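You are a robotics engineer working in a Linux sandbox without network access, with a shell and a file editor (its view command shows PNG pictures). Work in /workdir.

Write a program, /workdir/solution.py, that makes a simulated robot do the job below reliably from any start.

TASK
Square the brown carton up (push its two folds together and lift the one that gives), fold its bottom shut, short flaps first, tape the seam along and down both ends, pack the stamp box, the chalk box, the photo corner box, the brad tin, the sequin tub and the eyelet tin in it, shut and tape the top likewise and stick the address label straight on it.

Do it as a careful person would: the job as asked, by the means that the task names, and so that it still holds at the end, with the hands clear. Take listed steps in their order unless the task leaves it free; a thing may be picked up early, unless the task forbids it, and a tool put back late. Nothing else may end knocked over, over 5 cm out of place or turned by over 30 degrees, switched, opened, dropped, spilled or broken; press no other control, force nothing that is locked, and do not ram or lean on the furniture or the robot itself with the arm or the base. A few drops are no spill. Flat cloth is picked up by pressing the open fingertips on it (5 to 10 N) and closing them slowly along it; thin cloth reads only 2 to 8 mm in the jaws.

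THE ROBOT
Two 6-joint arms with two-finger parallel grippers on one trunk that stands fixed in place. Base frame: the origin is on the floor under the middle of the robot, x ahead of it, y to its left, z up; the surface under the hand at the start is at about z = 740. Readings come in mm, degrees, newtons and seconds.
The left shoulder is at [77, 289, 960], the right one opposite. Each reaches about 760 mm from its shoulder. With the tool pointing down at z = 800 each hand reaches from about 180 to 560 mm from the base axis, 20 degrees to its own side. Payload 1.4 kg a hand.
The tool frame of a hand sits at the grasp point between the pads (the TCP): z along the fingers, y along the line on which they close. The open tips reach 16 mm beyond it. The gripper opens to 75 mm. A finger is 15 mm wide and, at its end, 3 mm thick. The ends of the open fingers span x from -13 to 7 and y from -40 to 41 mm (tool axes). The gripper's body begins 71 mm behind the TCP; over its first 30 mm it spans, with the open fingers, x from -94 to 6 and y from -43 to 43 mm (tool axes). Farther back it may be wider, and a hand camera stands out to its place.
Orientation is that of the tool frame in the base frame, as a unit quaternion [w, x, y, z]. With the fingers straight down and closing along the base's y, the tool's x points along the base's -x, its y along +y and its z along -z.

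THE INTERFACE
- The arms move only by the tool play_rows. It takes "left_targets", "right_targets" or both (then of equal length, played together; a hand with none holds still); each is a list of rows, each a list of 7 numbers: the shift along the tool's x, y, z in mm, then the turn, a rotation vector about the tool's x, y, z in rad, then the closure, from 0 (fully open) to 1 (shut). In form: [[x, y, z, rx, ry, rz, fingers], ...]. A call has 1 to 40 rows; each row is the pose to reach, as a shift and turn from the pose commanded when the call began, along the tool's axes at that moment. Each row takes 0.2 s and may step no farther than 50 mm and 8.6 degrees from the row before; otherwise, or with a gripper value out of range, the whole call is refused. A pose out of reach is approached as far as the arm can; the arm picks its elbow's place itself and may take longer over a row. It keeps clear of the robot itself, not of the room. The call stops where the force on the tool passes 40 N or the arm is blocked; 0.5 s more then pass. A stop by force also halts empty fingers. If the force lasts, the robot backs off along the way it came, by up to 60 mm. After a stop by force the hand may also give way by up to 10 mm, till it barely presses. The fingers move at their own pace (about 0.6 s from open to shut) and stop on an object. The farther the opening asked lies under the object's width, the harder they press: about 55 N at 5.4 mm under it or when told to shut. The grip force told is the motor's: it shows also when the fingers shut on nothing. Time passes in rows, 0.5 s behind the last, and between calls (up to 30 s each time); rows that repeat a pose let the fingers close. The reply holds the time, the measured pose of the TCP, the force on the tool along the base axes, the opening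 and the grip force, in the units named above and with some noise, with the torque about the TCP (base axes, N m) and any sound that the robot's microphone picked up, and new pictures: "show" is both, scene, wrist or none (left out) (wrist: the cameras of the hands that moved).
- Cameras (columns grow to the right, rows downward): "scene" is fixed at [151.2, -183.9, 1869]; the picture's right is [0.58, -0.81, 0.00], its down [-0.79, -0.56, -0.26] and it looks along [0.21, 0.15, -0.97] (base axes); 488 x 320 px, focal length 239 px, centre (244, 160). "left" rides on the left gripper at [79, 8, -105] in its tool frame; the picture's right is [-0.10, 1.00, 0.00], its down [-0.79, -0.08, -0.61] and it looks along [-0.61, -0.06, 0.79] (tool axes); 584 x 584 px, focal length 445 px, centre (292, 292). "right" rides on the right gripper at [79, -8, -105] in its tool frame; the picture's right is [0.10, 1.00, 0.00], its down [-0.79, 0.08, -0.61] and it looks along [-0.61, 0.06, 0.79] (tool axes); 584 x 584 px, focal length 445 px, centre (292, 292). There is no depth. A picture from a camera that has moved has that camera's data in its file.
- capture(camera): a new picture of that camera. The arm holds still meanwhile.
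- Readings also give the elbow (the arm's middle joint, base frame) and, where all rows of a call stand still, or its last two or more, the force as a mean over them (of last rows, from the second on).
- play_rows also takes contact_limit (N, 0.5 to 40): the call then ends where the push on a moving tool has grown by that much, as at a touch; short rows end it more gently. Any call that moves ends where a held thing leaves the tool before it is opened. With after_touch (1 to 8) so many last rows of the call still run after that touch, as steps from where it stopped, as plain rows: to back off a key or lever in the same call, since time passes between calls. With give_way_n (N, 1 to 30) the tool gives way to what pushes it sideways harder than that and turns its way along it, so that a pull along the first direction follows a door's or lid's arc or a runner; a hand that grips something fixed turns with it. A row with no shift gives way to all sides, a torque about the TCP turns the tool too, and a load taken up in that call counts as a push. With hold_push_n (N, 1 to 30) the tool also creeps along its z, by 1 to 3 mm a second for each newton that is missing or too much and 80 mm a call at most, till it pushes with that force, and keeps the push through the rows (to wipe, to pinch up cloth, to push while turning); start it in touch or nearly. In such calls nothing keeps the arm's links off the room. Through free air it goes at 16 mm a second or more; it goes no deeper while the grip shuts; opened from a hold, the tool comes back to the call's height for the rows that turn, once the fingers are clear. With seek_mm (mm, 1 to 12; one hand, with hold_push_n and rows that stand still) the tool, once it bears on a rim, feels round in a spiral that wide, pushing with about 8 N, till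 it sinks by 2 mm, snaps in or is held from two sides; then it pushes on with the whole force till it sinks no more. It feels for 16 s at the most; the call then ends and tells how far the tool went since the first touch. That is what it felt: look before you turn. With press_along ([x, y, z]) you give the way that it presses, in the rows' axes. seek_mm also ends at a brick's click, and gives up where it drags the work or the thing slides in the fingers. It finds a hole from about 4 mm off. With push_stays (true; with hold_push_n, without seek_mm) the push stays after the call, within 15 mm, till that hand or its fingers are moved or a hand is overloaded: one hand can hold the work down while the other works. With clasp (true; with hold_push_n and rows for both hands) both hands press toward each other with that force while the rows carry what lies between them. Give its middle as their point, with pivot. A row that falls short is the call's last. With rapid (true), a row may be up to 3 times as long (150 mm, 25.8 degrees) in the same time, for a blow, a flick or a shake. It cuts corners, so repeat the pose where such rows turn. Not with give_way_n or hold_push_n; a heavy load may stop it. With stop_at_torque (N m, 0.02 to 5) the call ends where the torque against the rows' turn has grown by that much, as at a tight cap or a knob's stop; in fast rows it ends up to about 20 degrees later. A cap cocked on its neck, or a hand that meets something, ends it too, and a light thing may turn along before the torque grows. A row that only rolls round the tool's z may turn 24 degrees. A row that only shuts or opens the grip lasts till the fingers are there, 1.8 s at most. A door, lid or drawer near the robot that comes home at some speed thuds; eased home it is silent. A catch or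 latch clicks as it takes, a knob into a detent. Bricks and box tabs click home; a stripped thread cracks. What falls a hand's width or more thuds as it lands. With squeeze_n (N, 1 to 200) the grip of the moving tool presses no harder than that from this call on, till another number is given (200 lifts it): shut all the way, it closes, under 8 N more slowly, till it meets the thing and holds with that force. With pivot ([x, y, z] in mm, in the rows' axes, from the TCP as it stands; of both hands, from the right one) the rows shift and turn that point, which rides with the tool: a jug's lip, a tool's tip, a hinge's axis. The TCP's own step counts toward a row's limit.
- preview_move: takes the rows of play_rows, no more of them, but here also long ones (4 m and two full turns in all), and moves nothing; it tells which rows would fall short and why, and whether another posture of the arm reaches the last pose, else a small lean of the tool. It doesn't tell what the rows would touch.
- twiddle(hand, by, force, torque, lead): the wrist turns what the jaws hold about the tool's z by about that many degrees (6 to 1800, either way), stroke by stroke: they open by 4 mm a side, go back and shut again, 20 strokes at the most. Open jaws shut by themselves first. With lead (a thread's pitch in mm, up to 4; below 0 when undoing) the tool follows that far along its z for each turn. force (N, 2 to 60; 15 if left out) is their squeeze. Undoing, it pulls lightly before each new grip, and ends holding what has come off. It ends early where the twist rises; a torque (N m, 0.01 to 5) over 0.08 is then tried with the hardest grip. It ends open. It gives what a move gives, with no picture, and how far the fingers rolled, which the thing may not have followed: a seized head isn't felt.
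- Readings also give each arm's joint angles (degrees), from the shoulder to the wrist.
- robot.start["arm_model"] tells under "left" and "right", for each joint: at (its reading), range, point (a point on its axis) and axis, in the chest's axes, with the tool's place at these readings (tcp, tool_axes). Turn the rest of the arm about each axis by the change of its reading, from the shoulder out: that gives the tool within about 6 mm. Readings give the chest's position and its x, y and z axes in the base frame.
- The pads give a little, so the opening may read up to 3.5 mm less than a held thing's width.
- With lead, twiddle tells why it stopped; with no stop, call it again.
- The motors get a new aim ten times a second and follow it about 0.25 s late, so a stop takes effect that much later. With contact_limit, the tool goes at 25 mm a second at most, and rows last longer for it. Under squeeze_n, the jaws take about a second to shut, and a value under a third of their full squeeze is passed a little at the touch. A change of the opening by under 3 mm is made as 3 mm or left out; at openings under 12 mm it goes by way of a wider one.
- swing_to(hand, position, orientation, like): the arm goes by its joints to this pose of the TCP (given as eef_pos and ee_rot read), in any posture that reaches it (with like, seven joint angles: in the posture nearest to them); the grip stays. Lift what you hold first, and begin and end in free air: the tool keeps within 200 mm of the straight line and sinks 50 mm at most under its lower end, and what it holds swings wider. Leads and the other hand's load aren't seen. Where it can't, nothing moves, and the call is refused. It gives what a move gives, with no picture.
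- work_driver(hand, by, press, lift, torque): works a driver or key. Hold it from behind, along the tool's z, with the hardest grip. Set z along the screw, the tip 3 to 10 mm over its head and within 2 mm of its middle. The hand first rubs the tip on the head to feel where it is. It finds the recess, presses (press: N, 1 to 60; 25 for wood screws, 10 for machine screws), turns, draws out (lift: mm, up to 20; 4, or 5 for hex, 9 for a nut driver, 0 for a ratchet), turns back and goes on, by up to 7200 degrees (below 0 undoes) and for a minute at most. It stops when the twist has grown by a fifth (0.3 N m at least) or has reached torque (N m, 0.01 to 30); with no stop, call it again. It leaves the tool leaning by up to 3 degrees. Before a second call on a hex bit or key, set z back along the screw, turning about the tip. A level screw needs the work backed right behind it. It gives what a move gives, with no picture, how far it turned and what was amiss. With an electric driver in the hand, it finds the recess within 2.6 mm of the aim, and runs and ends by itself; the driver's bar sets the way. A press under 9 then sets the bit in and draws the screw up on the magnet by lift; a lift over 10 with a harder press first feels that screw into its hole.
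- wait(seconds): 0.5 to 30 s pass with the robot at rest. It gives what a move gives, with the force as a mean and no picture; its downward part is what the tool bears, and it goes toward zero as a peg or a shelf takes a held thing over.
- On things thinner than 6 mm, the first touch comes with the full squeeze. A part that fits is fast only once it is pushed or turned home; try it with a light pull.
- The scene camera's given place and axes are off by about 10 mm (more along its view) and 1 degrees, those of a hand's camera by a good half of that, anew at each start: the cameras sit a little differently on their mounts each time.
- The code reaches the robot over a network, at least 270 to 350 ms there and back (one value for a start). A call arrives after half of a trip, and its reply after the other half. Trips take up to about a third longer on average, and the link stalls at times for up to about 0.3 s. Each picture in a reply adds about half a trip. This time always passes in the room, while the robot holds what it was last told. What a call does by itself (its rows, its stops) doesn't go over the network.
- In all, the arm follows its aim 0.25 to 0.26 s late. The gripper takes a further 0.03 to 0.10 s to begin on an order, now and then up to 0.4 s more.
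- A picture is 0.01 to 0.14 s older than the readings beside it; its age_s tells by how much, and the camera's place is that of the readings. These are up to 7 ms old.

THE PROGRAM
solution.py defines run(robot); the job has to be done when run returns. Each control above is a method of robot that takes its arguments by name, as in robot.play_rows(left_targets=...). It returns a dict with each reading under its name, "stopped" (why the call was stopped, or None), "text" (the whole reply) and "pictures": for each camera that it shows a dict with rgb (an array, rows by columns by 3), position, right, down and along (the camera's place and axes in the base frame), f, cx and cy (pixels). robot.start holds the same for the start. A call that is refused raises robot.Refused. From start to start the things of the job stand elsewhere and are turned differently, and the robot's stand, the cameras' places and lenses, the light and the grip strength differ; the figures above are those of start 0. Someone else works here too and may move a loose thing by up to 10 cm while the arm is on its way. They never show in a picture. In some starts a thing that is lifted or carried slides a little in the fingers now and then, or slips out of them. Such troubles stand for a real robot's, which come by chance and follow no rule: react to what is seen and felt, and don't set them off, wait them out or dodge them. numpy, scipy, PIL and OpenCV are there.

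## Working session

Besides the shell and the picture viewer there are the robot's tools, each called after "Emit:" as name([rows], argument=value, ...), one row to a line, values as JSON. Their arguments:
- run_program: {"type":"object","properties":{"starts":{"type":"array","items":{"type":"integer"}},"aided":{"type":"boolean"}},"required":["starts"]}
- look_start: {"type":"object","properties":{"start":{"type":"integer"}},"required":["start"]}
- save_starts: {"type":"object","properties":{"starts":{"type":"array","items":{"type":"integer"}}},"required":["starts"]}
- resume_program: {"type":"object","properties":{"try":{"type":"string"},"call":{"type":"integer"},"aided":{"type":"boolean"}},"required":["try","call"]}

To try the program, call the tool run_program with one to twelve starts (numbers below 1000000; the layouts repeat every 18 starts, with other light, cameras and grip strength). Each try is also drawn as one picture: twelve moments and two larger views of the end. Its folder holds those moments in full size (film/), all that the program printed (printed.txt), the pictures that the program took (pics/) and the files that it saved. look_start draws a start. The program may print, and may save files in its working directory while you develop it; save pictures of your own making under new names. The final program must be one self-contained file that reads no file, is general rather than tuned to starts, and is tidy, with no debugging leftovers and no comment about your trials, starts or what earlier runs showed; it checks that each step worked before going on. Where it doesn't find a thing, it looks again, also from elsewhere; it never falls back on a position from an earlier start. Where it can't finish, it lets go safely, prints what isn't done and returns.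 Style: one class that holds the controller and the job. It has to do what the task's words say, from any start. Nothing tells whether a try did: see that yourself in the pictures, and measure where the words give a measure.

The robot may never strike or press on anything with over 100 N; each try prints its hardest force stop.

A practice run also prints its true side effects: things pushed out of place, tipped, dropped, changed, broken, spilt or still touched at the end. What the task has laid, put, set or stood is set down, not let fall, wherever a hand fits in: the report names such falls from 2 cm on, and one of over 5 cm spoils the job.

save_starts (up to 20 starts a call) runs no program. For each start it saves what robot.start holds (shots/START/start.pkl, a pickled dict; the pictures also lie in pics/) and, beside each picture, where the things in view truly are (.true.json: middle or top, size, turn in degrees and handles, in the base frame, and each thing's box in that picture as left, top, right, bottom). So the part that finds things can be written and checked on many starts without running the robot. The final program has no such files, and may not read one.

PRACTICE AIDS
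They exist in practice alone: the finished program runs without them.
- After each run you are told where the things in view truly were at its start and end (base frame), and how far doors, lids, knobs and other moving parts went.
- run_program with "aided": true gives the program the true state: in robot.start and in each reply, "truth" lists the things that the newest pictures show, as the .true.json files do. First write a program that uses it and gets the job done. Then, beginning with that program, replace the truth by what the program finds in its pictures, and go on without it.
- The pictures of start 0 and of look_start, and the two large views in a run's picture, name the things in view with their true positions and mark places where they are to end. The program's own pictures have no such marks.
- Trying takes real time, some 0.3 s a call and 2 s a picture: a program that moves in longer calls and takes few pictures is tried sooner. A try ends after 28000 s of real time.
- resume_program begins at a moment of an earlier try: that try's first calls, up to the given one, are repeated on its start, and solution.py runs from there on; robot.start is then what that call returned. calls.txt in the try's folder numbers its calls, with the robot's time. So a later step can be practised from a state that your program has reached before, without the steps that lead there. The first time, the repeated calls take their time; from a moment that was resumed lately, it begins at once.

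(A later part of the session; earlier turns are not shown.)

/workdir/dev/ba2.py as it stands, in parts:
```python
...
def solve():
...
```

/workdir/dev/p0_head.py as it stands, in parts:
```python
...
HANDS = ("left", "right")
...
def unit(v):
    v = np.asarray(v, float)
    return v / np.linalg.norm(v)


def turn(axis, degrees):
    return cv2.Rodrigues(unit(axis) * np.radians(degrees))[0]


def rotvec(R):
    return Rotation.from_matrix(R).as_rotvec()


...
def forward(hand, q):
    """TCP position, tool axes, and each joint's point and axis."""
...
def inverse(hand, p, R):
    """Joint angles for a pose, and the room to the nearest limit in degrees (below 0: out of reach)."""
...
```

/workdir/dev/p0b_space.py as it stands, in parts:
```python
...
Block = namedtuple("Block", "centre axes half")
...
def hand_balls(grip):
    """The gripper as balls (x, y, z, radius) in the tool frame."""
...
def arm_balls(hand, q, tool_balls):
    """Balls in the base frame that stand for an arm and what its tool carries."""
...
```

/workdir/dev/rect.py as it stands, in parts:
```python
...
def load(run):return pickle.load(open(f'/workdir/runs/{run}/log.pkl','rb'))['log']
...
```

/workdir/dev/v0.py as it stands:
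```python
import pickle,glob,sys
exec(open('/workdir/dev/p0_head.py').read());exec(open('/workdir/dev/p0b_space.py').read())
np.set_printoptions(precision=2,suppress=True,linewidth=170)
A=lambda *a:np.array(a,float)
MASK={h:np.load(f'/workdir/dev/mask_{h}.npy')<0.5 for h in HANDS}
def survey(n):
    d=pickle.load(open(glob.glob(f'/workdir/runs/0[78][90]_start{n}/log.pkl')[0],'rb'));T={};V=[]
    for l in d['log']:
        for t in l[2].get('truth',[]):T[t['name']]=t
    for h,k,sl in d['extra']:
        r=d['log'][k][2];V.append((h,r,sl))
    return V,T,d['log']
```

View /workdir/v/a.png

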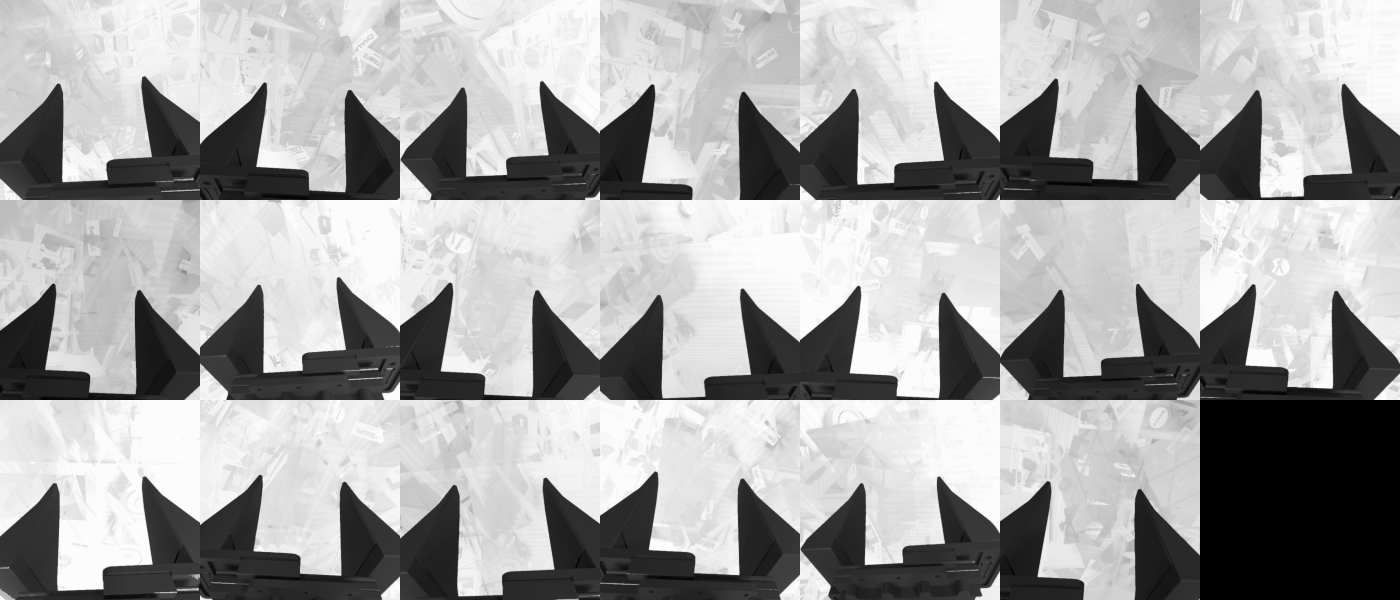

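```bash
cd /workdir/dev; cat > p0c_sight.py <<'E'


# A hand camera's picture, with the arm's joint angles, the lens (f, cx, cy) and the other arm as balls.
View = namedtuple("View", "hand q rgb lens other")
CUBE = np.array([(x, y, z) for x in (-1, 1) for y in (-1, 1) for z in (-1, 1)], float)


def corners(block):
    return block.centre + (CUBE * block.half) @ block.axes.T


def drum(x, y, radius, low, high):
    angles = np.linspace(0, 2 * np.pi, 24, endpoint=False)
    return np.array([(x + radius * np.cos(a), y + radius * np.sin(a), z) for a in angles for z in (low, high)])


def cuboid(*spans):
    return np.array([(x, y, z) for x in spans[0] for y in spans[1] for z in spans[2]], float)


def placed(parts, x, y, yaw):
    R = turn(Z, yaw)
    return [part @ R.T + [x, y, 0] for part in parts]


def rays_of(view, pixels):
    """Unit rays in the camera's axes through pixels (column, row)."""
    f, cx, cy = view.lens
    rays = np.c_[(pixels - [cx - 0.5, cy - 0.5]) / f, np.ones(len(pixels))]
    return rays / np.linalg.norm(rays, axis=1)[:, None]


def outside(rays, eye, parts):
    """The angle by which each ray from the eye passes outside of the convex parts; below 0 where it hits one."""
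    least = np.full(len(rays), 1.0)
    for part in parts:
        seen = part - eye
        seen /= np.linalg.norm(seen, axis=1)[:, None]
        middle = seen.mean(axis=0)
        across = np.array([[middle[1], -middle[0], 0], [middle[0] * middle[2], middle[1] * middle[2], -middle[:2] @ middle[:2]]])
        flat = seen @ across.T / np.maximum(seen @ middle, 0.02)[:, None]
        hull = seen[cv2.convexHull(flat.astype(np.float32), returnPoints=False)[:, 0]]
        after = np.roll(hull, -1, axis=0)
        normals = after[:, [1, 2, 0]] * hull[:, [2, 0, 1]] - after[:, [2, 0, 1]] * hull[:, [1, 2, 0]]
        normals /= np.linalg.norm(normals, axis=1)[:, None] + 1e-12
        least = np.minimum(least, (normals @ rays.T).max(axis=0))
    return least


def tints(rgb):
    """Red and blue against green, in hundredths of a logarithm, and the brightness of the strongest channel."""
    smooth = cv2.GaussianBlur(rgb.astype(np.float32), (0, 0), 1.2) + 0.5
    return 100 * np.log(smooth[..., ::2] / smooth[..., 1:2]), smooth.max(axis=2)


def border(rgb, mask, clear, count, random):
    """Pixels on a mask's border, each moved to where the colour changes fastest, and their outward normals."""
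    v, u = np.nonzero(mask & ~ndimage.binary_erosion(mask) & ndimage.binary_erosion(clear, iterations=5))
    some = random.permutation(len(u))[:count]
    u, v = u[some], v[some]
    soft = cv2.GaussianBlur(mask.astype(np.float32), (0, 0), 2.5)
    normals = -np.c_[soft[v, u + 1] - soft[v, u - 1], soft[v + 1, u] - soft[v - 1, u]]
    normals /= np.linalg.norm(normals, axis=1)[:, None] + 1e-9
    steps = np.arange(-3, 4.6, 0.5)
    line = np.c_[u, v][:, None] + steps[:, None] * normals[:, None]
    smooth = cv2.GaussianBlur(rgb.astype(np.float32), (0, 0), 0.9)
    colours = np.stack([ndimage.map_coordinates(smooth[..., c], line[..., ::-1].transpose(2, 0, 1), order=1) for c in range(3)])
    change = np.linalg.norm(colours[..., 2:] - colours[..., :-2], axis=0)
    weight = np.maximum(change - 0.6 * change.max(axis=1, keepdims=True), 1e-9)
    return np.c_[u, v] + (weight @ steps[1:-1] / weight.sum(axis=1))[:, None] * normals, normals


def settle(misses, start, stiffness, scales):
    """Parameters that shrink the misses, with ever less regard for far ones; stiffness holds each to its start."""
    x = start = np.array(start, float)
    for scale in scales:
        miss = misses(x)
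        slopes = np.array([(misses(x + 0.01 * step) - miss) / 0.01 for step in np.eye(len(x))])
        weighted = slopes / (1 + (miss / scale) ** 2) ** 2
        x = x - np.linalg.solve(weighted @ slopes.T + np.diag(stiffness), weighted @ miss + stiffness * (x - start))
    return x
E
cat > v3.py <<'E'
exec(open('v0.py').read());exec(open('p0c_sight.py').read())
import time
FLAT=[np.vstack([cuboid((-131,131),(-186,26),(751,755)),cuboid((-131,131),(-26,186),(741,745)),cuboid((-50.5,50.5),(-190,30),(751,755)),cuboid((-50.5,50.5),(-30,190),(741,745)),cuboid((-127,127),(-186,-185),(747,751)),cuboid((-50.5,50.5),(-190,-189),(747,751)),cuboid((-127,127),(185,186),(745,749)),cuboid((-50.5,50.5),(189,190),(745,749))])]
MAT=[cuboid((-160,160),(-220,220),(740,741))]
rnd=np.random.default_rng(0)
def getviews(n):
    V,T,log=survey(n);views=[];mount={}
    for h,r,sl in V:
        p=r['pictures'][h];w,x,y,z=r[h+'_ee_rot'];R=Rotation.from_quat([x,y,z,w]).as_matrix();t=A(*r[h+'_eef_pos']);q=inverse(h,t,R)[0]
        mount[h]=(R.T@(A(*p['position'])-t),R.T@np.column_stack([p['right'],p['down'],p['along']]))
        o=HANDS[h=='left'];w,x,y,z=r[o+'_ee_rot'];qo=inverse(o,A(*r[o+'_eef_pos']),Rotation.from_quat([x,y,z,w]).as_matrix())[0]
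        views.append(View(h,q+sl,p['rgb'],(p['f'],p['cx'],p['cy']),arm_balls(o,qo,hand_balls(0))))
    return views,mount,T
def prep(views):
    blind={};tips={};cast={}
    for hand in HANDS:
        own=[v for v in views if v.hand==hand]
        peak=np.sort([cv2.GaussianBlur(v.rgb[...,0].astype('f4'),(0,0),1) for v in own],0)[-2];level=np.median(peak[:200])
        m=ndimage.binary_opening(peak<.56*level);lab=ndimage.label(m)[0];m=np.isin(lab,lab[-60:][m[-60:]]);t=[]
        for x0,x1 in((90,292),(292,494)):
            v,u=np.nonzero(m[:,x0:x1]);k=v<v.min()+5;t.append((u[k].mean()+x0,v[k].mean()))
        tips[hand]=rays_of(own[0],np.array(t));blind[hand]=ndimage.binary_dilation(m,iterations=3)
        C=[tints(v.rgb) for v in own];a=np.concatenate([c[0][(c[0][...,0]<-35)&(c[0][...,1]<-5)&(c[1]>50)] for c in C]);cast[hand]=np.median(a,0)-[-61,-15.5]
    return blind,tips,cast
def points(views,blind,cast):
    P=[]
    for v in views:
        t,br=tints(v.rgb);t=t-cast[v.hand];clear=~blind[v.hand]
        green=(t[...,0]<-25)&(t[...,1]>-32)&(t[...,1]<0)&(br>25);card=(np.linalg.norm(t-[16,-27],axis=2)<8)&(br>45)
        tidy=lambda m:ndimage.binary_opening(ndimage.binary_closing(m,iterations=3),iterations=2)
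        green,card=tidy(green),tidy(card)
        a=border(v.rgb,green,clear&~ndimage.binary_dilation(card,iterations=3),70,rnd)[0];b=border(v.rgb,card,clear,90,rnd)[0]
        P.append((rays_of(v,a),rays_of(v,b),green&clear,card&clear))
    return P
TIPS=A((2,-39,14.5),(2,39,14.5))
def cam(v,mount,x):
    x=x[:12] if v.hand=='left' else x[12:24];p,R=forward(v.hand,v.q+np.radians(x[:6]))[:2];c,M=mount[v.hand]
    return p+R@(c+M@x[6:9]),R@M@cv2.Rodrigues(np.radians(x[9:12]))[0]
def calibrate(views,mount,tips,P,wt=3):
    x=np.zeros(30);G=[];K=[]
    for v,(a,b,green,card) in zip(views,P):
        C,M=cam(v,mount,x)
        for L,m in((G,green),(K,card)):
            d=rays_of(v,np.argwhere(m[::6,::6])[:,::-1]*6.)@M.T;d=d[d[:,2]<-.3];L.append((C+d*((745-C[2])/d[:,2:]))[:,:2])
    G,K=np.vstack(G),np.vstack(K);mid=lambda Q:np.percentile(Q,[3,97],axis=0).mean(0)
    x[24:26]=mid(G);K=K[np.linalg.norm(K-x[24:26],axis=1)<260];x[27:29]=mid(K)
    x[29]=min(range(-44,45,2),key=lambda a:np.prod(np.ptp(np.percentile(K@turn(Z,a)[:2,:2],[2,98],axis=0),axis=0)))
    def misses(x):
        mat,flat=placed(MAT,*x[24:27]),placed(FLAT,*x[27:30]);o=[]
        for v,(a,b,_,_) in zip(views,P):
            C,M=cam(v,mount,x);o+=[445*outside(a@M.T,C,mat),445*outside(b@M.T,C,flat)]
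        for i,h in enumerate(HANDS):
            c,M=mount[h];y=x[12*i+6:12*i+12];d=(TIPS-c-M@y[:3])@M@cv2.Rodrigues(np.radians(y[3:]))[0];o+=[445*(d/np.linalg.norm(d,axis=1)[:,None]-tips[h])[:,:2].ravel()]*wt
        return np.concatenate(o)
    sd=np.r_[np.tile([1,1,1,1,1,1,5,5,7,.7,.7,.7],2),99,99,9,99,99,30]
    x0=x.copy();x=settle(misses,x,4/sd**2,(80,60,40,30,20,14,10,7,5,4,3,2,2,1.5,1.5));return x,misses(x),x0
if __name__=='__main__':
  for n in range(10):
    t0=time.time();views,mount,T=getviews(n);blind,tips,cast=prep(views);P=points(views,blind,cast);x,r,x0=calibrate(views,mount,tips,P)
    t=T['brown carton left wall'];tr=A(*t['centre'][:2])-110*(turn(Z,t['yaw']+90 if 0 else x[29])@Y)[:2]
    print(n,f"{time.time()-t0:.0f}s inl {np.mean(np.abs(r)<1.5):.2f} med {np.median(np.abs(r)):.2f}",'mat',x[24:27].round(1),'flat',x[27:].round(1),'err',(x[27:29]-tr).round(1),T.get('brown carton',{}).get('yaw'),'tip',r[-24:][[0,1,2,3,12,13,14,15]].round(1))
    print('   ',x[:12].round(1),x[12:24].round(1))
    pickle.dump(x,open(f'/tmp/cal{n}.pkl','wb'))
E
python3 v3.py
```

```text
0 3s inl 0.49 med 1.58 mat [385.1  38.4  -0.2] flat [362.3  29.6  12.3] err [ 9.9 -0.9] -78.0 tip [ 4.   3.5 -0.4  0.5  0.4  2.3 -5.8 -0. ]
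    [-0.4 -0.6 -0.3 -2.7  0.7  1.3 -0.9  5.9  2.3  0.4 -0.1  0.7] [ 0.2 -0.1  0.2 -2.6 -1.4 -0.  -4.9  1.1 -2.3  0.3 -0.5  0. ]
1 3s inl 0.49 med 1.56 mat [315.7 -11.   -0.7] flat [315.9 -10.7  -0.6] err [-8.  -0.7] -90.0 tip [  8.6   0.6   0.8  -3.  -10.8   0.8 -15.4  -0.1]
    [ -0.6  -0.4   0.6   0.8   0.8   1.1  -4.3   3.2 -12.6  -0.    0.1   1. ] [-0.5 -0.3  0.7  2.1 -0.8  3.   8.6 -0.6  8.8  0.6 -1.1  0.1]
2 3s inl 0.48 med 1.75 mat [314.1 -17.   -1.3] flat [286.9 -56.9 -11.4] err [-9.4 -6.1] -100.0 tip [18.1  0.6 12.8 -0.2  1.5  1.  -6.4  7.6]
    [-1.8 -0.7  1.  -0.4  1.2  0.4 -3.9  3.  -4.5  0.8  1.2  0.9] [-1.  -0.2  0.8  3.1 -1.1 -1.2  3.6  4.4 -5.   0.3 -0.4 -1. ]
3 3s inl 0.50 med 1.51 mat [379.6  37.8  -0.4] flat [312.7  34.4   9.6] err [ 5.3 -1.2] -80.0 tip [  2.2   1.3  -0.4  -3.5  -7.8   8.4 -13.4   7.5]
    [ 0.3 -0.3  0.2 -2.1 -1.8  2.7  1.1 -0.7  5.2  0.2 -0.7  0.5] [-0.8 -0.3  0.6 -0.9 -0.4  2.9 10.1 -2.5 -0.8  0.1 -1.2  0.3]
4 3s inl 0.48 med 1.66 mat [464.   94.9   0. ] flat [419.4  43.6  -0.8] err [-10.    3.6] -91.0 tip [-0.2  1.3 -0.2 -0.4 -8.4  0.4 -8.7  2.7]
    [ 0.5 -0.4  0.3  1.9 -0.1  3.5  1.8  4.5 -5.7 -0.2 -0.2  0.9] [ 1.1 -0.4  0.2  0.8 -1.9 -0.1  8.4  0.3  5.2  0.3  0.  -0.7]
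5 3s inl 0.49 med 1.55 mat [430.1 -52.2   0.9] flat [375.6 -50.5 -10.3] err [4.2 6.7] -101.0 tip [ 7.3 14.2  2.7 11.4  0.2  0.4 -0.5 -0.1]
    [  1.5  -0.1   0.3  -0.3  -0.3  -0.1  -3.1 -10.4  -1.7  -0.4   0.3   0.5] [ 0.7 -0.6  0.7 -2.4  0.2  1.2 -0.3 -1.8  1.2  0.1 -0.4  0.1]
6 3s inl 0.46 med 1.75 mat [413.8  37.3  -0.5] flat [413.7  34.3   9.7] err [-9.8 -3.2] -80.0 tip [ 4.4  0.3 -0.2 -0.6  0.1  4.8 -5.9  6. ]
    [ -0.2   0.1   0.7   0.8  -0.7   1.4   0.4   0.  -13.6  -0.2   0.1   0. ] [-1.   0.3  0.7  1.9  1.3 -0.3  5.8 -1.4 -6.3  0.3  0.  -0.4]
7 3s inl 0.42 med 2.10 mat [468.8  86.5  -0.6] flat [483.7  59.   15.3] err [-3.4 -2.9] -74.0 tip [-3.1 -0.6 -5.6  1.2  0.2 12.6 -4.7 11.3]
    [ 1.   1.1 -0.7  2.4 -2.5 -3.2  0.   5.6  9.8  0.5  1.  -1. ] [-1.5 -0.1  0.8  1.9  2.1  1.6  1.4  3.7 -3.6 -0.1 -1.2  0.1]
8 3s inl 0.46 med 1.74 mat [468.1  43.8   1.3] flat [472.   13.8 -15.4] err [-6.8  3.8] -106.0 tip [ -0.2  16.6   0.   16.   -7.2  16.4 -11.5  24.1]
    [ 1.6 -0.7  1.5  1.4 -1.7  0.6  1.5 -2.7 12.6 -0.4 -0.3 -0.1] [ 0.9 -0.6  0.4 -0.1  0.1 -2.4  3.8  3.9  1.4 -0.3 -0.1 -1.8]
9 3s inl 0.51 med 1.46 mat [368.9 -18.2  -1.4] flat [390.5 -13.7  37. ] err [-2.6 -7.8] -52.0 tip [ 7.1 11.2  2.8 10.3  0.2  0.2 -4.3  2.7]
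    [ -0.7   0.1   0.1  -0.5  -1.4   0.1  -1.4   2.7 -13.8  -0.2  -0.1   0.3] [-2.5  0.1  0.8  2.3  2.  -0.8  5.4  0.5  9.   0.3  0.1 -0.9]
```

```bash
cd /workdir/dev; python3 - <<'E'
import pickle,glob
def allT(run,lo=0,hi=None):
    T={}
    for l in pickle.load(open(glob.glob(f'/workdir/runs/{run}/log.pkl')[0],'rb'))['log'][lo:hi]:
        for t in l[2].get('truth',[]):T[t['name']]=t
    return T
T=allT('080_start1')
for n,t in sorted(T.items()):print(n.replace('brown carton','C'),{k:v for k,v in t.items() if k not in('name','box','picture','shut','open','unit','kind')})
print()
T=allT('084*',-12)
for n,t in sorted(T.items()):
    if 'carton' in n:print(n.replace('brown carton','C'),*[t.get(k) for k in('centre','size','foot_top_z','hinge','now')])
E
```

```text
address label {'centre': [445.0, -408.0, 815.0], 'size': [76.0, 114.0, 0.0], 'yaw': -90.0, 'tilt': 0, 'foot_top_z': [814.0, 816.0]}
brad tin {'centre': [348.0, -384.0, 752.0], 'size': [52.0, 52.0, 24.0], 'yaw': -78.0, 'tilt': 0, 'foot_top_z': [740.0, 764.0]}
C {'centre': [325.0, 70.0, 743.0], 'size': [220.0, 101.0, 4.0], 'yaw': -90.0, 'tilt': 0, 'foot_top_z': [741.0, 745.0]}
C back bottom flap {'centre': [234.0, -90.0, 753.0], 'handles': [[201.0, -126.0, 753.0]], 'moves': 'turns', 'axis': [0.0, -1.0, 0.0], 'pivot': [274.0, -90.0, 753.0], 'now': 0.0, 'shut_open': [90.0, 0.0]}
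C back top flap {'centre': [416.0, -90.0, 753.0], 'handles': [[449.0, -90.0, 753.0]], 'moves': 'turns', 'axis': [0.0, 1.0, 0.0], 'pivot': [376.0, -90.0, 753.0], 'now': 0.0, 'shut_open': [90.0, 0.0]}
C back wall {'centre': [325.0, -90.0, 753.0], 'moves': 'turns', 'axis': [-1.0, 0.0, 0.0], 'pivot': [325.0, -200.0, 751.0], 'now': 178.0, 'shut_open': [90.0, 0.0]}
C front bottom flap {'centre': [234.0, 70.0, 743.0], 'handles': [[201.0, 106.0, 743.0]], 'moves': 'turns', 'axis': [0.0, 1.0, 0.0], 'pivot': [274.0, 70.0, 743.0], 'now': 0.0, 'shut_open': [90.0, 0.0]}
C front top flap {'centre': [416.0, 70.0, 743.0], 'handles': [[449.0, 70.0, 743.0]], 'moves': 'turns', 'axis': [0.0, -1.0, 0.0], 'pivot': [376.0, 70.0, 743.0], 'now': 0.0, 'shut_open': [90.0, 0.0]}
C inside {'top': [280.0, 70.0, 825.0], 'size': [208.0, 148.0], 'yaw': -90.0}
C left bottom flap {'centre': [238.0, 100.0, 750.0], 'handles': [[205.0, 74.0, 751.0]], 'moves': 'turns', 'axis': [0.0, -1.0, 0.03], 'pivot': [278.0, 100.0, 750.0], 'now': 0.0, 'shut_open': [90.0, 0.0]}
C left top flap {'centre': [412.0, 100.0, 750.0], 'handles': [[445.0, 100.0, 750.0]], 'moves': 'turns', 'axis': [0.0, 1.0, -0.03], 'pivot': [372.0, 100.0, 750.0], 'now': 0.0, 'shut_open': [90.0, 0.0]}
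C left wall {'centre': [325.0, 100.0, 750.0], 'moves': 'turns', 'axis': [-1.0, 0.0, 0.0], 'pivot': [325.0, 20.0, 751.0], 'now': 2.0, 'shut_open': [90.0, 0.0]}
C right bottom flap {'centre': [238.0, -120.0, 746.0], 'handles': [[205.0, -94.0, 745.0]], 'moves': 'turns', 'axis': [0.0, 1.0, -0.03], 'pivot': [278.0, -120.0, 746.0], 'now': -0.0, 'shut_open': [90.0, 0.0]}
C right top flap {'centre': [412.0, -120.0, 746.0], 'handles': [[445.0, -120.0, 746.0]], 'moves': 'turns', 'axis': [0.0, -1.0, 0.03], 'pivot': [372.0, -120.0, 746.0], 'now': -0.0, 'shut_open': [90.0, 0.0]}
C right wall {'centre': [325.0, -120.0, 746.0], 'moves': 'turns', 'axis': [-1.0, 0.0, 0.0], 'pivot': [325.0, -40.0, 745.0], 'now': 2.0, 'shut_open': [90.0, 0.0]}
carton leaflet {'centre': [644.0, -10.0, 873.0], 'size': [420.0, 193.0, 265.0], 'yaw': -90.0, 'tilt': 0, 'foot_top_z': [740.0, 1005.0]}
chalk box {'centre': [358.0, -280.0, 751.0], 'size': [72.0, 50.0, 22.0], 'yaw': -110.0, 'tilt': 0, 'foot_top_z': [740.0, 762.0]}
eyelet tin {'centre': [542.0, 438.0, 755.0], 'size': [48.0, 48.0, 30.0], 'yaw': 54.0, 'tilt': 0, 'foot_top_z': [740.0, 770.0]}
label feeder {'centre': [471.0, -408.0, 777.0], 'size': [120.0, 118.0, 75.0], 'yaw': -90.0, 'tilt': 0, 'foot_top_z': [740.0, 815.0]}
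photo corner box {'centre': [498.0, -302.0, 757.0], 'size': [62.0, 40.0, 34.0], 'yaw': 98.0, 'tilt': 0, 'foot_top_z': [740.0, 774.0]}
red tape gun {'centre': [349.0, 272.0, 769.0], 'size': [307.0, 125.0, 58.0], 'yaw': 0.0, 'tilt': 0, 'foot_top_z': [740.0, 798.0], 'handles': [[255.0, 255.0, 769.0]]}
sequin tub {'centre': [362.0, -471.0, 759.0], 'size': [44.0, 44.0, 38.0], 'yaw': 23.0, 'tilt': 0, 'foot_top_z': [740.0, 778.0]}
stamp box {'centre': [219.0, -313.0, 755.0], 'size': [78.0, 46.0, 30.0], 'yaw': 95.0, 'tilt': 0, 'foot_top_z': [740.0, 770.0]}

C [459.0, 55.0, 794.0] [220.0, 101.0, 4.0] [743.0, 844.0] None None
C back bottom flap [354.0, -8.0, 743.0] None None None 89.9
C back top flap [318.0, -28.0, 885.0] None None None -0.5
C back wall [318.0, -28.0, 794.0] None None None 91.8
C front bottom flap [424.0, 36.0, 743.0] None None None 90.1
C front top flap [459.0, 55.0, 885.0] None None None 0.4
C inside None [208.0, 148.0] None None None
C left bottom flap [355.0, 77.0, 747.0] None None None 89.8
C left top flap [335.0, 112.0, 881.0] None None None -0.2
C left wall [335.0, 112.0, 794.0] None None None 88.2
C right bottom flap [422.0, -49.0, 747.0] None None None 89.8
C right top flap [443.0, -84.0, 881.0] None None None -0.4
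C right wall [443.0, -84.0, 794.0] None None None 88.2
```

```bash
cd /workdir/dev; cat > p0d_things.py <<'E'


def panels(skew=90.0, top=(0.0,) * 4, bottom=(0.0,) * 4):
    """The carton's walls and flaps as blocks: x along the seam, z along the tube, the origin in its middle.

    The sides are numbered 0 to 3, counter-clockwise from +x; the even ones are the short ones.
    """
    lean = 80 * np.array([np.cos(np.radians(skew)), np.sin(np.radians(skew)), 0])
    folds = [110 * X - lean, 110 * X + lean, -110 * X + lean, -110 * X - lean]
    blocks = {}
    for side in range(4):
        a, b = folds[side], folds[(side + 1) % 4]
        along, half = unit(b - a), np.linalg.norm(b - a) / 2
        out, hinge = np.cross(along, Z), 51 if side % 2 else 47
        middle = (a + b) / 2 + 2 * out
        blocks[f"wall {side}"] = Block(middle, np.column_stack([out, along, Z]), np.array([2, half, hinge]))
        for name, up, angles in (("flap", 1, top), ("under", -1, bottom)):
            c, s = np.cos(np.radians(angles[side])), np.sin(np.radians(angles[side]))
            axes = np.column_stack([c * out + s * up * Z, along, c * up * Z - s * out])
            blocks[f"{name} {side}"] = Block(middle + up * hinge * Z + 40 * axes[:, 2], axes, np.array([2, half - 4, 40]))
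    return blocks
E
cat > v4.py <<'E'
__name__='x';exec(open('v3.py').read());exec(open('p0d_things.py').read())
Q=np.array([[0,0,1],[-1,0,0],[0,-1,0.]])@np.diag([1,-1,1.])
B=panels(2);Q=np.array([[0,0,1],[-1,0,0],[0,1,0.]])
FLAT=[corners(b)@Q.T+[0,0,745+2.8] for b in B.values()]
def show(n,idx,x):
    ims=[]
    for i in idx:
        v=views[i];C,M=cam(v,mount,x);im=v.rgb[...,::-1].copy()
        for r,parts in((P[i][0],placed(MAT,*x[24:27])),(P[i][1],placed(FLAT,*x[27:30]))):
            for part in parts:
                d=(part-C)@M;cv2.polylines(im,[cv2.convexHull((d[:,:2]/d[:,2:]*445.3+291.5).astype('i4'))],True,(255,255,0),1)
            e=445*outside(r@M.T,C,parts)
            for p,k in zip(r[:,:2]/r[:,2:]*445.3+291.5,e):cv2.circle(im,tuple(p.round().astype(int)),2,(0,255,0) if abs(k)<1.2 else (0,0,255) if k>0 else (255,0,0),-1)
        ims.append(im[:500])
    cv2.imwrite('/workdir/v/a.png',np.vstack([np.hstack(ims[:3]),np.hstack(ims[3:6])]))
if len(sys.argv)>1:
  for n in map(int,sys.argv[1:]):
    t0=time.time();views,mount,T=getviews(n);blind,tips,cast=prep(views);P=points(views,blind,cast);x,r,x0=calibrate(views,mount,tips,P,1)
    t=T['brown carton left wall'];tr=A(*t['centre'][:2])-110*(turn(Z,x[29])@Y)[:2]
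    print(n,f"{time.time()-t0:.0f}s inl {np.mean(np.abs(r)<1.5):.2f} med {np.median(np.abs(r)):.2f}",'mat',x[24:27].round(1),'flat',x[27:].round(1),'err',(x[27:29]-tr).round(1),T.get('brown carton',{}).get('yaw'),'tip',r[-8:].round(1))
    print('   ',x[:12].round(1),x[12:24].round(1))
  show(n,[0,1,3,4,5,6],x)
E
python3 v4.py 1
```

```text
1 7s inl 0.52 med 1.37 mat [315.5 -11.2  -0.7] flat [316.3 -10.8  -0.7] err [-7.4 -0.8] -90.0 tip [  8.2   2.7   1.8  -0.9 -12.3   2.9 -16.7   0.9]
    [ -0.6  -0.4   0.5   0.9   0.8   1.   -4.2   2.3 -11.5  -0.1   0.    0.9] [-0.6 -0.1  0.6  2.2 -0.9  2.8  9.5 -1.3  8.9  0.5 -1.3  0.3]
```

View /workdir/v/a.png

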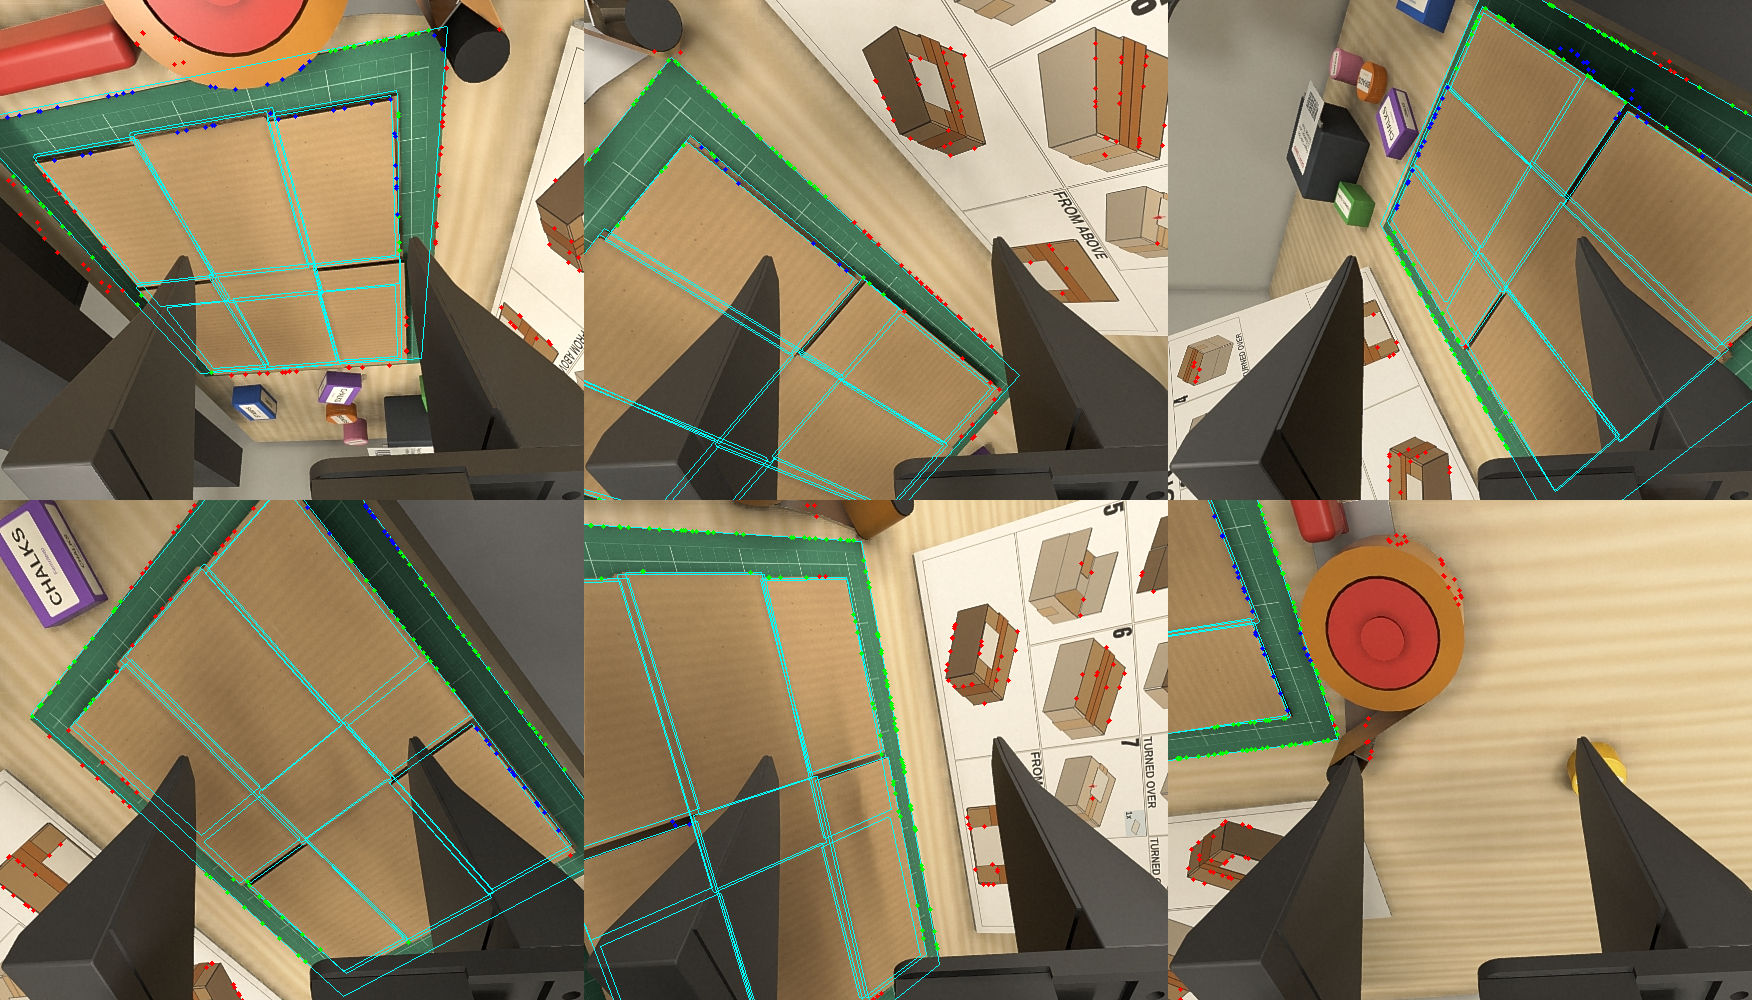

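```bash
cd /workdir/dev; cat > v5.py <<'E'
import sys;argv=sys.argv[1:];sys.argv=sys.argv[:1];exec(open('v4.py').read())
def hull2(blocks,keys):return np.vstack([corners(blocks[k])@Q.T+[0,0,747.8] for k in keys])
FLAT=[hull2(B,[f'wall {i}' for i in range(4)]),hull2(B,['flap 1','under 1']),hull2(B,['flap 3','under 3']),hull2(B,['flap 0','under 0']),hull2(B,['flap 2','under 2'])]
def points(views,blind,cast):
    P=[]
    for v in views:
        t,br=tints(v.rgb);t=t-cast[v.hand];clear=~blind[v.hand]
        green=(t[...,0]<-25)&(t[...,1]>-32)&(t[...,1]<0)&(br>25);card=(np.linalg.norm(t-[16,-27],axis=2)<8)&(br>45)
        green=ndimage.binary_opening(ndimage.binary_closing(green,iterations=3),iterations=2)
        lit=ndimage.binary_dilation(green&(br>.62*np.median(br[green])),iterations=2) if green.any() else green
        a=border(v.rgb,green,clear&ndimage.binary_dilation(lit,iterations=5),150,rnd)[0]
        P.append((rays_of(v,a),None,green&clear,card&clear))
    return P
def initial(views,mount,P):
    x=np.zeros(32);G=[];K=[]
    for v,(a,b,green,card) in zip(views,P):
        C,M=cam(v,mount,x)
        for L,m in((G,green),(K,card)):
            d=rays_of(v,np.argwhere(m[::6,::6])[:,::-1]*6.)@M.T;d=d[d[:,2]<-.3];L.append((C+d*((745-C[2])/d[:,2:]))[:,:2])
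    G,K=np.vstack(G),np.vstack(K);mid=lambda Q:np.percentile(Q,[3,97],axis=0).mean(0)
    x[24:26]=mid(G);K=K[np.linalg.norm(K-x[24:26],axis=1)<260];x[27:29]=mid(K)
    x[29]=min(range(-44,45,2),key=lambda a:np.prod(np.ptp(np.percentile(K@turn(Z,a)[:2,:2],[2,98],axis=0),axis=0)));return x
def misser(views,mount,tips,P,wt):
    def misses(x):
        mat,flat=placed([cuboid((-160-x[30],160+x[30]),(-220-x[31],220+x[31]),(740,741))],*x[24:27]),placed(FLAT,*x[27:30]);o=[]
        for v,(a,b,_,_) in zip(views,P):
            C,M=cam(v,mount,x);r=a@M.T;o.append(445*np.maximum(outside(r,C,mat),-outside(r,C,flat)))
        for i,h in enumerate(HANDS):
            c,M=mount[h];y=x[12*i+6:12*i+12];d=(TIPS-c-M@y[:3])@M@cv2.Rodrigues(np.radians(y[3:]))[0];o+=[TS*445*(d/np.linalg.norm(d,axis=1)[:,None]-tips[h])[:,:2].ravel()]*wt
        return np.concatenate(o)
    return misses
TS=1
SC=(80,60,40,30,20,14,10,7,5,4,3,3,2.5,2.5)
if argv and argv[0]=='pin':
  L=[]
  for n in range(10):
    views,mount,T=getviews(n);blind,tips,cast=prep(views);P=points(views,blind,cast);x=initial(views,mount,P)
    t=T['brown carton left wall'];yaw=x[29];ax=t['axis'];x[29]=np.degrees(np.arctan2(-ax[1],-ax[0]));x[27:29]=A(*t['centre'][:2])-110*(turn(Z,x[29])@Y)[:2];x[26]=0;x0=x.copy()
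    sd=np.r_[np.tile([1,1,1,1,1,1,5,5,7,.7,.7,.7],2),99,99,.01,.05,.05,.1,3,3];f=misser(views,mount,tips,P,0)
    x=settle(f,x,4/sd**2,SC);r=f(x)
    print(n,f"inl {np.mean(np.abs(r)<1.5):.2f} med {np.median(np.abs(r)):.2f}",'mat',x[24:27].round(1),x[30:].round(1),(x-x0)[27:30].round(1),x[:12].round(1),x[12:24].round(1))
    for i,h in enumerate(HANDS):
        c,M=mount[h];y=x[12*i+6:12*i+12];C=c+M@y[:3];d=tips[h]@(M@cv2.Rodrigues(np.radians(y[3:]))[0]).T;L.append((C+d*((14.5-C[2])/d[:,2:]))[:,:2].ravel())
  L=np.array(L);print(L.round(1).T);print(L[::2].mean(0),L[::2].std(0),L[1::2].mean(0),L[1::2].std(0))
E
python3 v5.py pin
```

```text
0 inl 0.59 med 1.19 mat [376.   39.9   0. ] [-1.6 -2.8] [0.1 0.  0.3] [-0.4 -1.7  2.1 -3.8  0.2  1.  -8.8 -1.2  2.9 -0.6  0.8  1.6] [ 1.  -0.4  0.9 -2.6 -1.2  0.6  0.8 -3.5 -0.9 -0.3 -1.  -0.6]
1 inl 0.60 med 1.10 mat [323.3 -10.9  -0. ] [0.6 2.6] [-0.1  0.   0.2] [ -0.    0.1  -0.8   1.6   1.1   1.3  -1.2   3.9 -12.    0.2  -0.3   0.2] [-0.5  1.3 -2.   3.3 -1.5  2.6  3.7  3.5  6.3  1.3 -0.5  0.6]
2 inl 0.64 med 1.08 mat [323.3  -9.9  -0. ] [1.1 0.7] [-0.   0.  -0.1] [-0.2 -0.8  0.9 -0.5  1.2  0.4 -1.5  1.1 -4.8  0.7  0.8  0.8] [-0.5  0.2 -1.4  3.9 -1.7 -1.8 -7.9  4.5  3.   0.5  0.9  0. ]
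3 inl 0.72 med 0.86 mat [374.4  39.7  -0. ] [-1.  -2.1] [ 0.  -0.  -0.1] [ 0.6 -1.5  2.7 -3.5 -2.2  2.2 -1.5 -2.2  3.4 -0.1 -0.5  1. ] [-0.1 -0.4  0.8 -0.8 -0.3  3.1 10.8 -2.2  0.7  0.1 -1.2  0.3]
4 inl 0.79 med 0.60 mat [470.6  88.1  -0. ] [3.1 3.9] [-0.   0.   0.1] [ -0.1  -0.5  -0.3   2.1  -0.    2.9   1.    3.4 -10.2  -0.3  -0.2   1.6] [ 0.2 -1.4  1.2 -0.2 -1.8 -0.7  5.8  1.1 15.1  0.6  0.  -0.7]
5 inl 0.65 med 0.95 mat [425.2 -56.9   0. ] [-1.6 -2.8] [0. 0. 0.] [ 0.4  0.1 -0.2  0.1 -0.2 -0.2 -6.4 -9.  -0.2 -0.   0.7  0.6] [-0.  -1.1  2.  -2.8  0.7  1.7  8.6 -7.7  0.9 -0.7 -1.5 -0.7]
6 inl 0.55 med 1.27 mat [423.9  39.2  -0. ] [2.3 3.3] [-0.1  0.  -0.2] [  0.5   0.2  -1.    1.9  -0.8   1.3   2.8   1.  -12.3   0.3  -0.2   0.5] [-1.6  0.8 -0.5  2.   1.3 -0.5  2.3  3.4 -6.5  0.9  0.4 -0.1]
7 inl 0.63 med 0.96 mat [476.   88.7  -0. ] [0.9 2.9] [-0.   0.  -0.1] [ 1.3  0.7 -0.9  2.  -2.3 -3.3 -1.6 -2.3 12.4 -0.8  1.4 -1. ] [-1.9  0.3 -0.4  2.2  2.1  1.1  1.6  3.9 -7.7  0.2 -1.2 -0.4]
8 inl 0.61 med 1.03 mat [473.8  42.9  -0. ] [-0.2  2.8] [-0.   0.   0.1] [ 1.1  1.1 -1.2  2.4 -1.1  1.1  8.1  1.2 15.6 -0.2 -1.  -0.5] [ 0.2 -0.4  0.   0.1 -0.  -2.1  0.7  6.5  2.8 -0.   0.3 -1.1]
9 inl 0.60 med 1.06 mat [374.5 -11.7  -0. ] [-0.7  0.9] [ 0.  -0.  -0.1] [  0.5   0.2   0.4  -0.7  -1.4   0.2  -3.    3.1 -13.7  -0.2   0.1   0.4] [-1.4  1.1 -1.1  2.9  2.1 -0.7  6.8 11.6 15.3  1.6 -0.1 -1.1]
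[[ 10.    6.4   2.   -0.3   5.1   1.8   4.3   5.1   4.7   0.9   7.7   6.8   3.    0.4   7.    7.9   2.7   6.1   6.8  -8. ]
 [-43.6 -34.3 -40.5 -39.5 -43.7 -45.  -41.9 -34.7 -40.  -35.6 -42.3 -32.7 -38.3 -41.7 -36.5 -40.  -33.  -37.9 -41.4 -37.4]
 [  7.6   6.7   1.2  -1.    4.3   3.4   1.5   5.1   2.9   1.9   6.2   7.7   1.6   0.8   7.9   8.6   2.9   8.5   6.1  -6.4]
 [ 33.2  43.8  40.2  42.5  35.7  31.   37.5  43.4  39.6  36.9  35.   43.9  40.6  39.2  38.6  40.3  43.   39.1  37.   41.9]]
[  5.35 -40.14   4.22  38.04] [2.39 3.18 2.43 2.8 ] [  2.72 -37.88   3.52  40.2 ] [4.57 3.57 4.58 3.79]
```

```bash
cd /workdir/dev; cat > v6.py <<'E'
import sys;sys.argv=sys.argv[:1];exec(open('v5.py').read())
MATS=[(375,40),(325,-10),(325,-10),(375,40),(475,90),(425,-60),(425,40),(475,90),(475,40),(375,-10)]
out=[]
for n in range(10):
    views,mount,T=getviews(n);blind,tips,cast=prep(views);P=points(views,blind,cast);x=initial(views,mount,P)
    t=T['brown carton left wall'];ax=t['axis'];x[29]=np.degrees(np.arctan2(-ax[1],-ax[0]));x[27:29]=A(*t['centre'][:2])-110*(turn(Z,x[29])@Y)[:2];x[24:27]=(*MATS[n],0)
    sd=np.r_[np.tile([1,1,1,2,2,2,5,5,7,.7,.7,.7],2),.01,.01,.01,.3,.3,.3,.01,.01];f=misser(views,mount,tips,P,0)
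    x=settle(f,x,4/sd**2,SC)
    cams=[cam(v,mount,x) for v in views];N=len(views);pv=np.zeros((N,6));g=np.r_[x[27:30],0,0];g0=g.copy()
    def res(k,y,g):
        C,M=cams[k];r=P[k][0]@(cv2.Rodrigues(np.radians(y[3:]))[0]@M).T;C=C+y[:3]
        return 445*np.maximum(outside(r,C,placed([cuboid((-160-g[3],160+g[3]),(-220-g[4],220+g[4]),(740,741))],*MATS[n],0)),-outside(r,C,placed(FLAT,*g[:3])))
    for sc in(6,4,3,2,1.5,1.2,1,1):
        H=np.zeros((6*N+5,)*2);b=np.zeros(6*N+5);R_=[]
        for k in range(N):
            r=res(k,pv[k],g);R_.append(r);J=np.array([(res(k,pv[k]+.01*e[:6],g+.01*e[6:])-r)/.01 for e in np.eye(11)]);W=J/(1+(r/sc)**2)**2;i=np.r_[6*k:6*k+6,6*N:6*N+5]
            H[np.ix_(i,i)]+=W@J.T;b[i]+=W@r
        pr=np.r_[np.tile([1/100]*3+[1/4]*3,N),1,1,1,.1,.1];d=np.linalg.solve(H+np.diag(pr),-b-pr*np.r_[pv.ravel(),g-g0]);pv+=d[:-5].reshape(N,6);g+=d[-5:]
    r=np.concatenate(R_);print(n,np.median(np.abs(f(x))).round(2),'->',np.median(np.abs(r)).round(2),np.mean(np.abs(r)<1).round(2),(g-g0).round(2))
    V=survey(n)[0]
    out.append(dict(mount=mount,tips=tips,views=[dict(hand=v.hand,q=v.q-V[k][2],slack=V[k][2],C=cams[k][0]+pv[k,:3],M=cv2.Rodrigues(np.radians(pv[k,3:]))[0]@cams[k][1],H=H[6*k:6*k+6,6*k:6*k+6]) for k,v in enumerate(views)]))
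pickle.dump(out,open('pv.pkl','wb'))
E
python3 v6.py
```

```text
0 1.1 -> 0.1 0.92 [-1.12  0.01  0.06 -0.7  -0.12]
1 1.22 -> 0.13 0.94 [ 0.23 -0.62 -0.03 -0.73 -0.53]
2 0.89 -> 0.08 0.89 [ 0.86  0.34  0.43 -0.75 -0.48]
3 0.92 -> 0.08 0.97 [-0.58 -0.36  0.34 -0.74 -0.46]
4 0.75 -> 0.09 0.93 [ 1.65  0.7  -0.15 -0.22  0.51]
5 0.98 -> 0.13 0.87 [-0.24  0.11 -0.31 -0.84 -0.39]
6 1.69 -> 0.12 0.92 [ 1.44 -1.17  0.03 -0.42  0.17]
7 1.06 -> 0.11 0.96 [ 1.54 -0.87  0.06 -0.26  0.48]
8 0.87 -> 0.1 0.96 [ 0.03  0.07 -0.03 -0.64 -0.27]
9 1.02 -> 0.11 0.92 [ 0.09 -0.37  0.4  -0.6  -0.46]
```

```bash
cd /workdir/dev; cat > v7.py <<'E'
exec(open('v0.py').read())
D=pickle.load(open('pv.pkl','rb'));BACK=np.radians([0.15,0.08,0.03,0.1,0.15,0.1])
def gravity(h,q):
    p,R,pts,ax=forward(h,q);masses=[((pts[1]+pts[2])/2,1.3,2),((pts[2]+pts[3])/2,1.0,3),((pts[3]+pts[4])/2,.45,4),(pts[4],.35,5),(p+R@A(-35,0,-85),.7,6)]
    return np.array([sum(np.cross(c-pts[i],-9.81*m*Z)@ax[i] for c,m,k in masses if i<k) for i in range(6)])/1000
rows=[]
for n,d in enumerate(D):
    for v in d['views']:
        h=v['hand'];c,M=d['mount'][h];rows.append((n,h,v,c,M,gravity(h,v['q'])))
def lin(n,h,v,c,M,x):
    p,R,pts,ax=forward(h,v['q']+np.radians(x[:6]));C=p+R@(c+M@x[6:9]);Mc=R@M@cv2.Rodrigues(np.radians(x[9:12]))[0]
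    e=np.r_[v['C']-C,np.degrees(rotvec(v['M']@Mc.T))];Jq=np.vstack([np.radians(np.cross(ax,C-pts).T),ax.T])
    Jm=np.zeros((6,6));Jm[:3,:3]=R@M;Jm[3:,3:]=Mc
    H=v['H']/10;S=np.linalg.inv(H+np.eye(6)*1e-4)*.2**2+np.diag([.15]*3+[.02]*3)**2;L=np.linalg.cholesky(np.linalg.inv(S)).T
    return e,Jq,Jm,L,C,pts,R
X0={}
for n in range(10):
  for h in HANDS:
    x=np.zeros(12);sd=A(1,1,1,2,2,2,6,6,8,.7,.7,.7)
    for it in range(3):
        Ls=[lin(*r[:5],x) for r in rows if r[:2]==(n,h)];J=np.vstack([l[3]@np.c_[l[1],l[2]] for l in Ls])/4;e=np.concatenate([l[3]@l[0] for l in Ls])/4
        x+=np.linalg.solve(J.T@J+np.diag(1/sd**2),J.T@e-x/sd**2)
    X0[n,h]=x
LIN=[lin(*r[:5],X0[r[:2]]) for r in rows]
def fit(glob_,loc,show=True):
    def feats(names,r,l):
        n,h,v,c,M,g=r;e,Jq,Jm,L,C,pts,R=l;o=[];s=[]
        for k in names:
            if k=='grav':o.append(Jq*g);s+=[1]*6
            if k=='gsign':o.append(Jq*np.tanh(g/.02));s+=[.5]*6
            if k=='slack':o.append(Jq*v['slack']/BACK);s+=[.3]*6
            if k=='gain':o.append(Jq*v['q']);s+=[.5]*6
            if k=='sin':o+=[Jq*np.sin(v['q']),Jq*np.cos(v['q'])];s+=[.4]*12
            if k=='base':o.append(np.r_[np.eye(3),np.zeros((3,3))]);o.append(np.r_[np.radians(np.cross(np.eye(3)[:2],C-pts[0]).T),np.eye(3)[:,:2]]);s+=[2]*3+[.3]*2
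            if k=='len':o.append(np.r_[np.array([unit(pts[i+1]-pts[i]) for i in(1,2,3)]).T,np.zeros((3,3))]);s+=[2]*3
        return (np.hstack(o) if o else np.zeros((6,0))),s
    ng=len(feats(glob_,rows[0],LIN[0])[1]);nl=12+len(feats(loc,rows[0],LIN[0])[1]);J=np.zeros((6*len(rows),ng+20*nl));E=[]
    for i,(r,l) in enumerate(zip(rows,LIN)):
        k=ng+nl*(2*r[0]+(r[1]=='right'));G,sg=feats(glob_,r,l);F,sl=feats(loc,r,l)
        J[6*i:6*i+6,:ng]=l[3]@G;J[6*i:6*i+6,k:k+nl]=l[3]@np.c_[l[1],l[2],F];E.append(l[3]@l[0])
    E=np.concatenate(E);sd=np.r_[sg,np.tile(np.r_[1,1,1,2,2,2,6,6,8,.7,.7,.7,sl],20)];x0=np.r_[np.zeros(ng),np.concatenate([np.r_[X0[n,h],np.zeros(nl-12)] for n in range(10) for h in HANDS])]
    w=np.ones(len(E))/4
    for it in range(5):
        Hs=J.T@(J*w[:,None])+np.diag(1/sd**2);x=np.linalg.solve(Hs,J.T@(w*E)-x0/sd**2);r=E-J@x;rv=np.sqrt((r.reshape(-1,6)**2).mean(1));m=np.median(rv);w=np.repeat(1/(m**2+rv**2)*2/2,6)
    dof=len(E)-np.trace(np.linalg.solve(Hs,J.T@(J*w[:,None])))
    print(glob_,loc,'rms/view median',m.round(2),'corrected',(m*np.sqrt(len(E)/dof)).round(2),x[:ng].round(2))
    return (x+x0)[ng:].reshape(20,nl),rv
if __name__=='__main__':
  for g,l in(([],[]),(['slack'],[]),(['grav'],[]),(['gsign'],[]),(['slack','grav'],[]),(['slack','grav','gsign'],[]),(['slack','grav','len','base'],[]),(['slack','grav'],['slack']),(['slack','grav'],['gain']),(['slack','grav'],['sin']),(['slack','grav'],['base']),(['slack','grav'],['len']),(['slack','grav'],['grav'])):fit(g,l)
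E
python3 v7.py
```

```text
[] [] rms/view median 7.08 corrected 7.95 []
['slack'] [] rms/view median 6.46 corrected 7.3 [ 0.21 -0.02  0.07  0.16  0.05  0.16]
['grav'] [] rms/view median 5.87 corrected 6.66 [0.   0.08 0.05 0.22 0.03 1.14]
['gsign'] [] rms/view median 5.38 corrected 6.11 [ 0.    0.49 -0.18  0.23  0.14  0.17]
['slack', 'grav'] [] rms/view median 5.26 corrected 6.0 [ 0.24 -0.02 -0.07  0.05  0.12  0.21  0.    0.1   0.06  0.19 -0.38  0.3 ]
['slack', 'grav', 'gsign'] [] rms/view median 4.83 corrected 5.51 [ 0.18  0.01 -0.03  0.1   0.02  0.24  0.    0.05 -0.01 -0.5  -0.51  0.19  0.    0.08 -0.26  0.39  0.21 -0.  ]
['slack', 'grav', 'len', 'base'] [] rms/view median 4.13 corrected 4.74 [ 0.12  0.04  0.    0.15  0.17  0.16  0.    0.09  0.09  0.25  0.28  1.22 -1.12  0.18 -1.34  4.78 -0.14 -2.38  0.01 -0.85]
['slack', 'grav'] ['slack'] rms/view median 4.26 corrected 5.31 [ 0.22 -0.07 -0.08  0.04  0.07  0.21  0.    0.1   0.08  0.24 -0.25  0.48]
['slack', 'grav'] ['gain'] rms/view median 4.24 corrected 5.22 [ 0.16 -0.01 -0.03  0.03  0.17  0.22  0.    0.09  0.07  0.09 -0.59  0.26]
['slack', 'grav'] ['sin'] rms/view median 3.83 corrected 4.85 [ 0.29 -0.02 -0.08 -0.02  0.22  0.18  0.    0.11  0.1   0.06 -0.8   0.25]
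['slack', 'grav'] ['base'] rms/view median 2.33 corrected 2.83 [0.16 0.04 0.   0.14 0.18 0.15 0.   0.1  0.05 0.35 0.19 1.15]
['slack', 'grav'] ['len'] rms/view median 5.07 corrected 5.85 [ 0.24 -0.02 -0.06  0.05  0.12  0.2   0.    0.09  0.09  0.15 -0.3   0.34]
['slack', 'grav'] ['grav'] rms/view median 4.94 corrected 5.94 [ 0.23 -0.03 -0.07  0.05  0.12  0.21  0.    0.09  0.06  0.14 -0.35  0.35]
```

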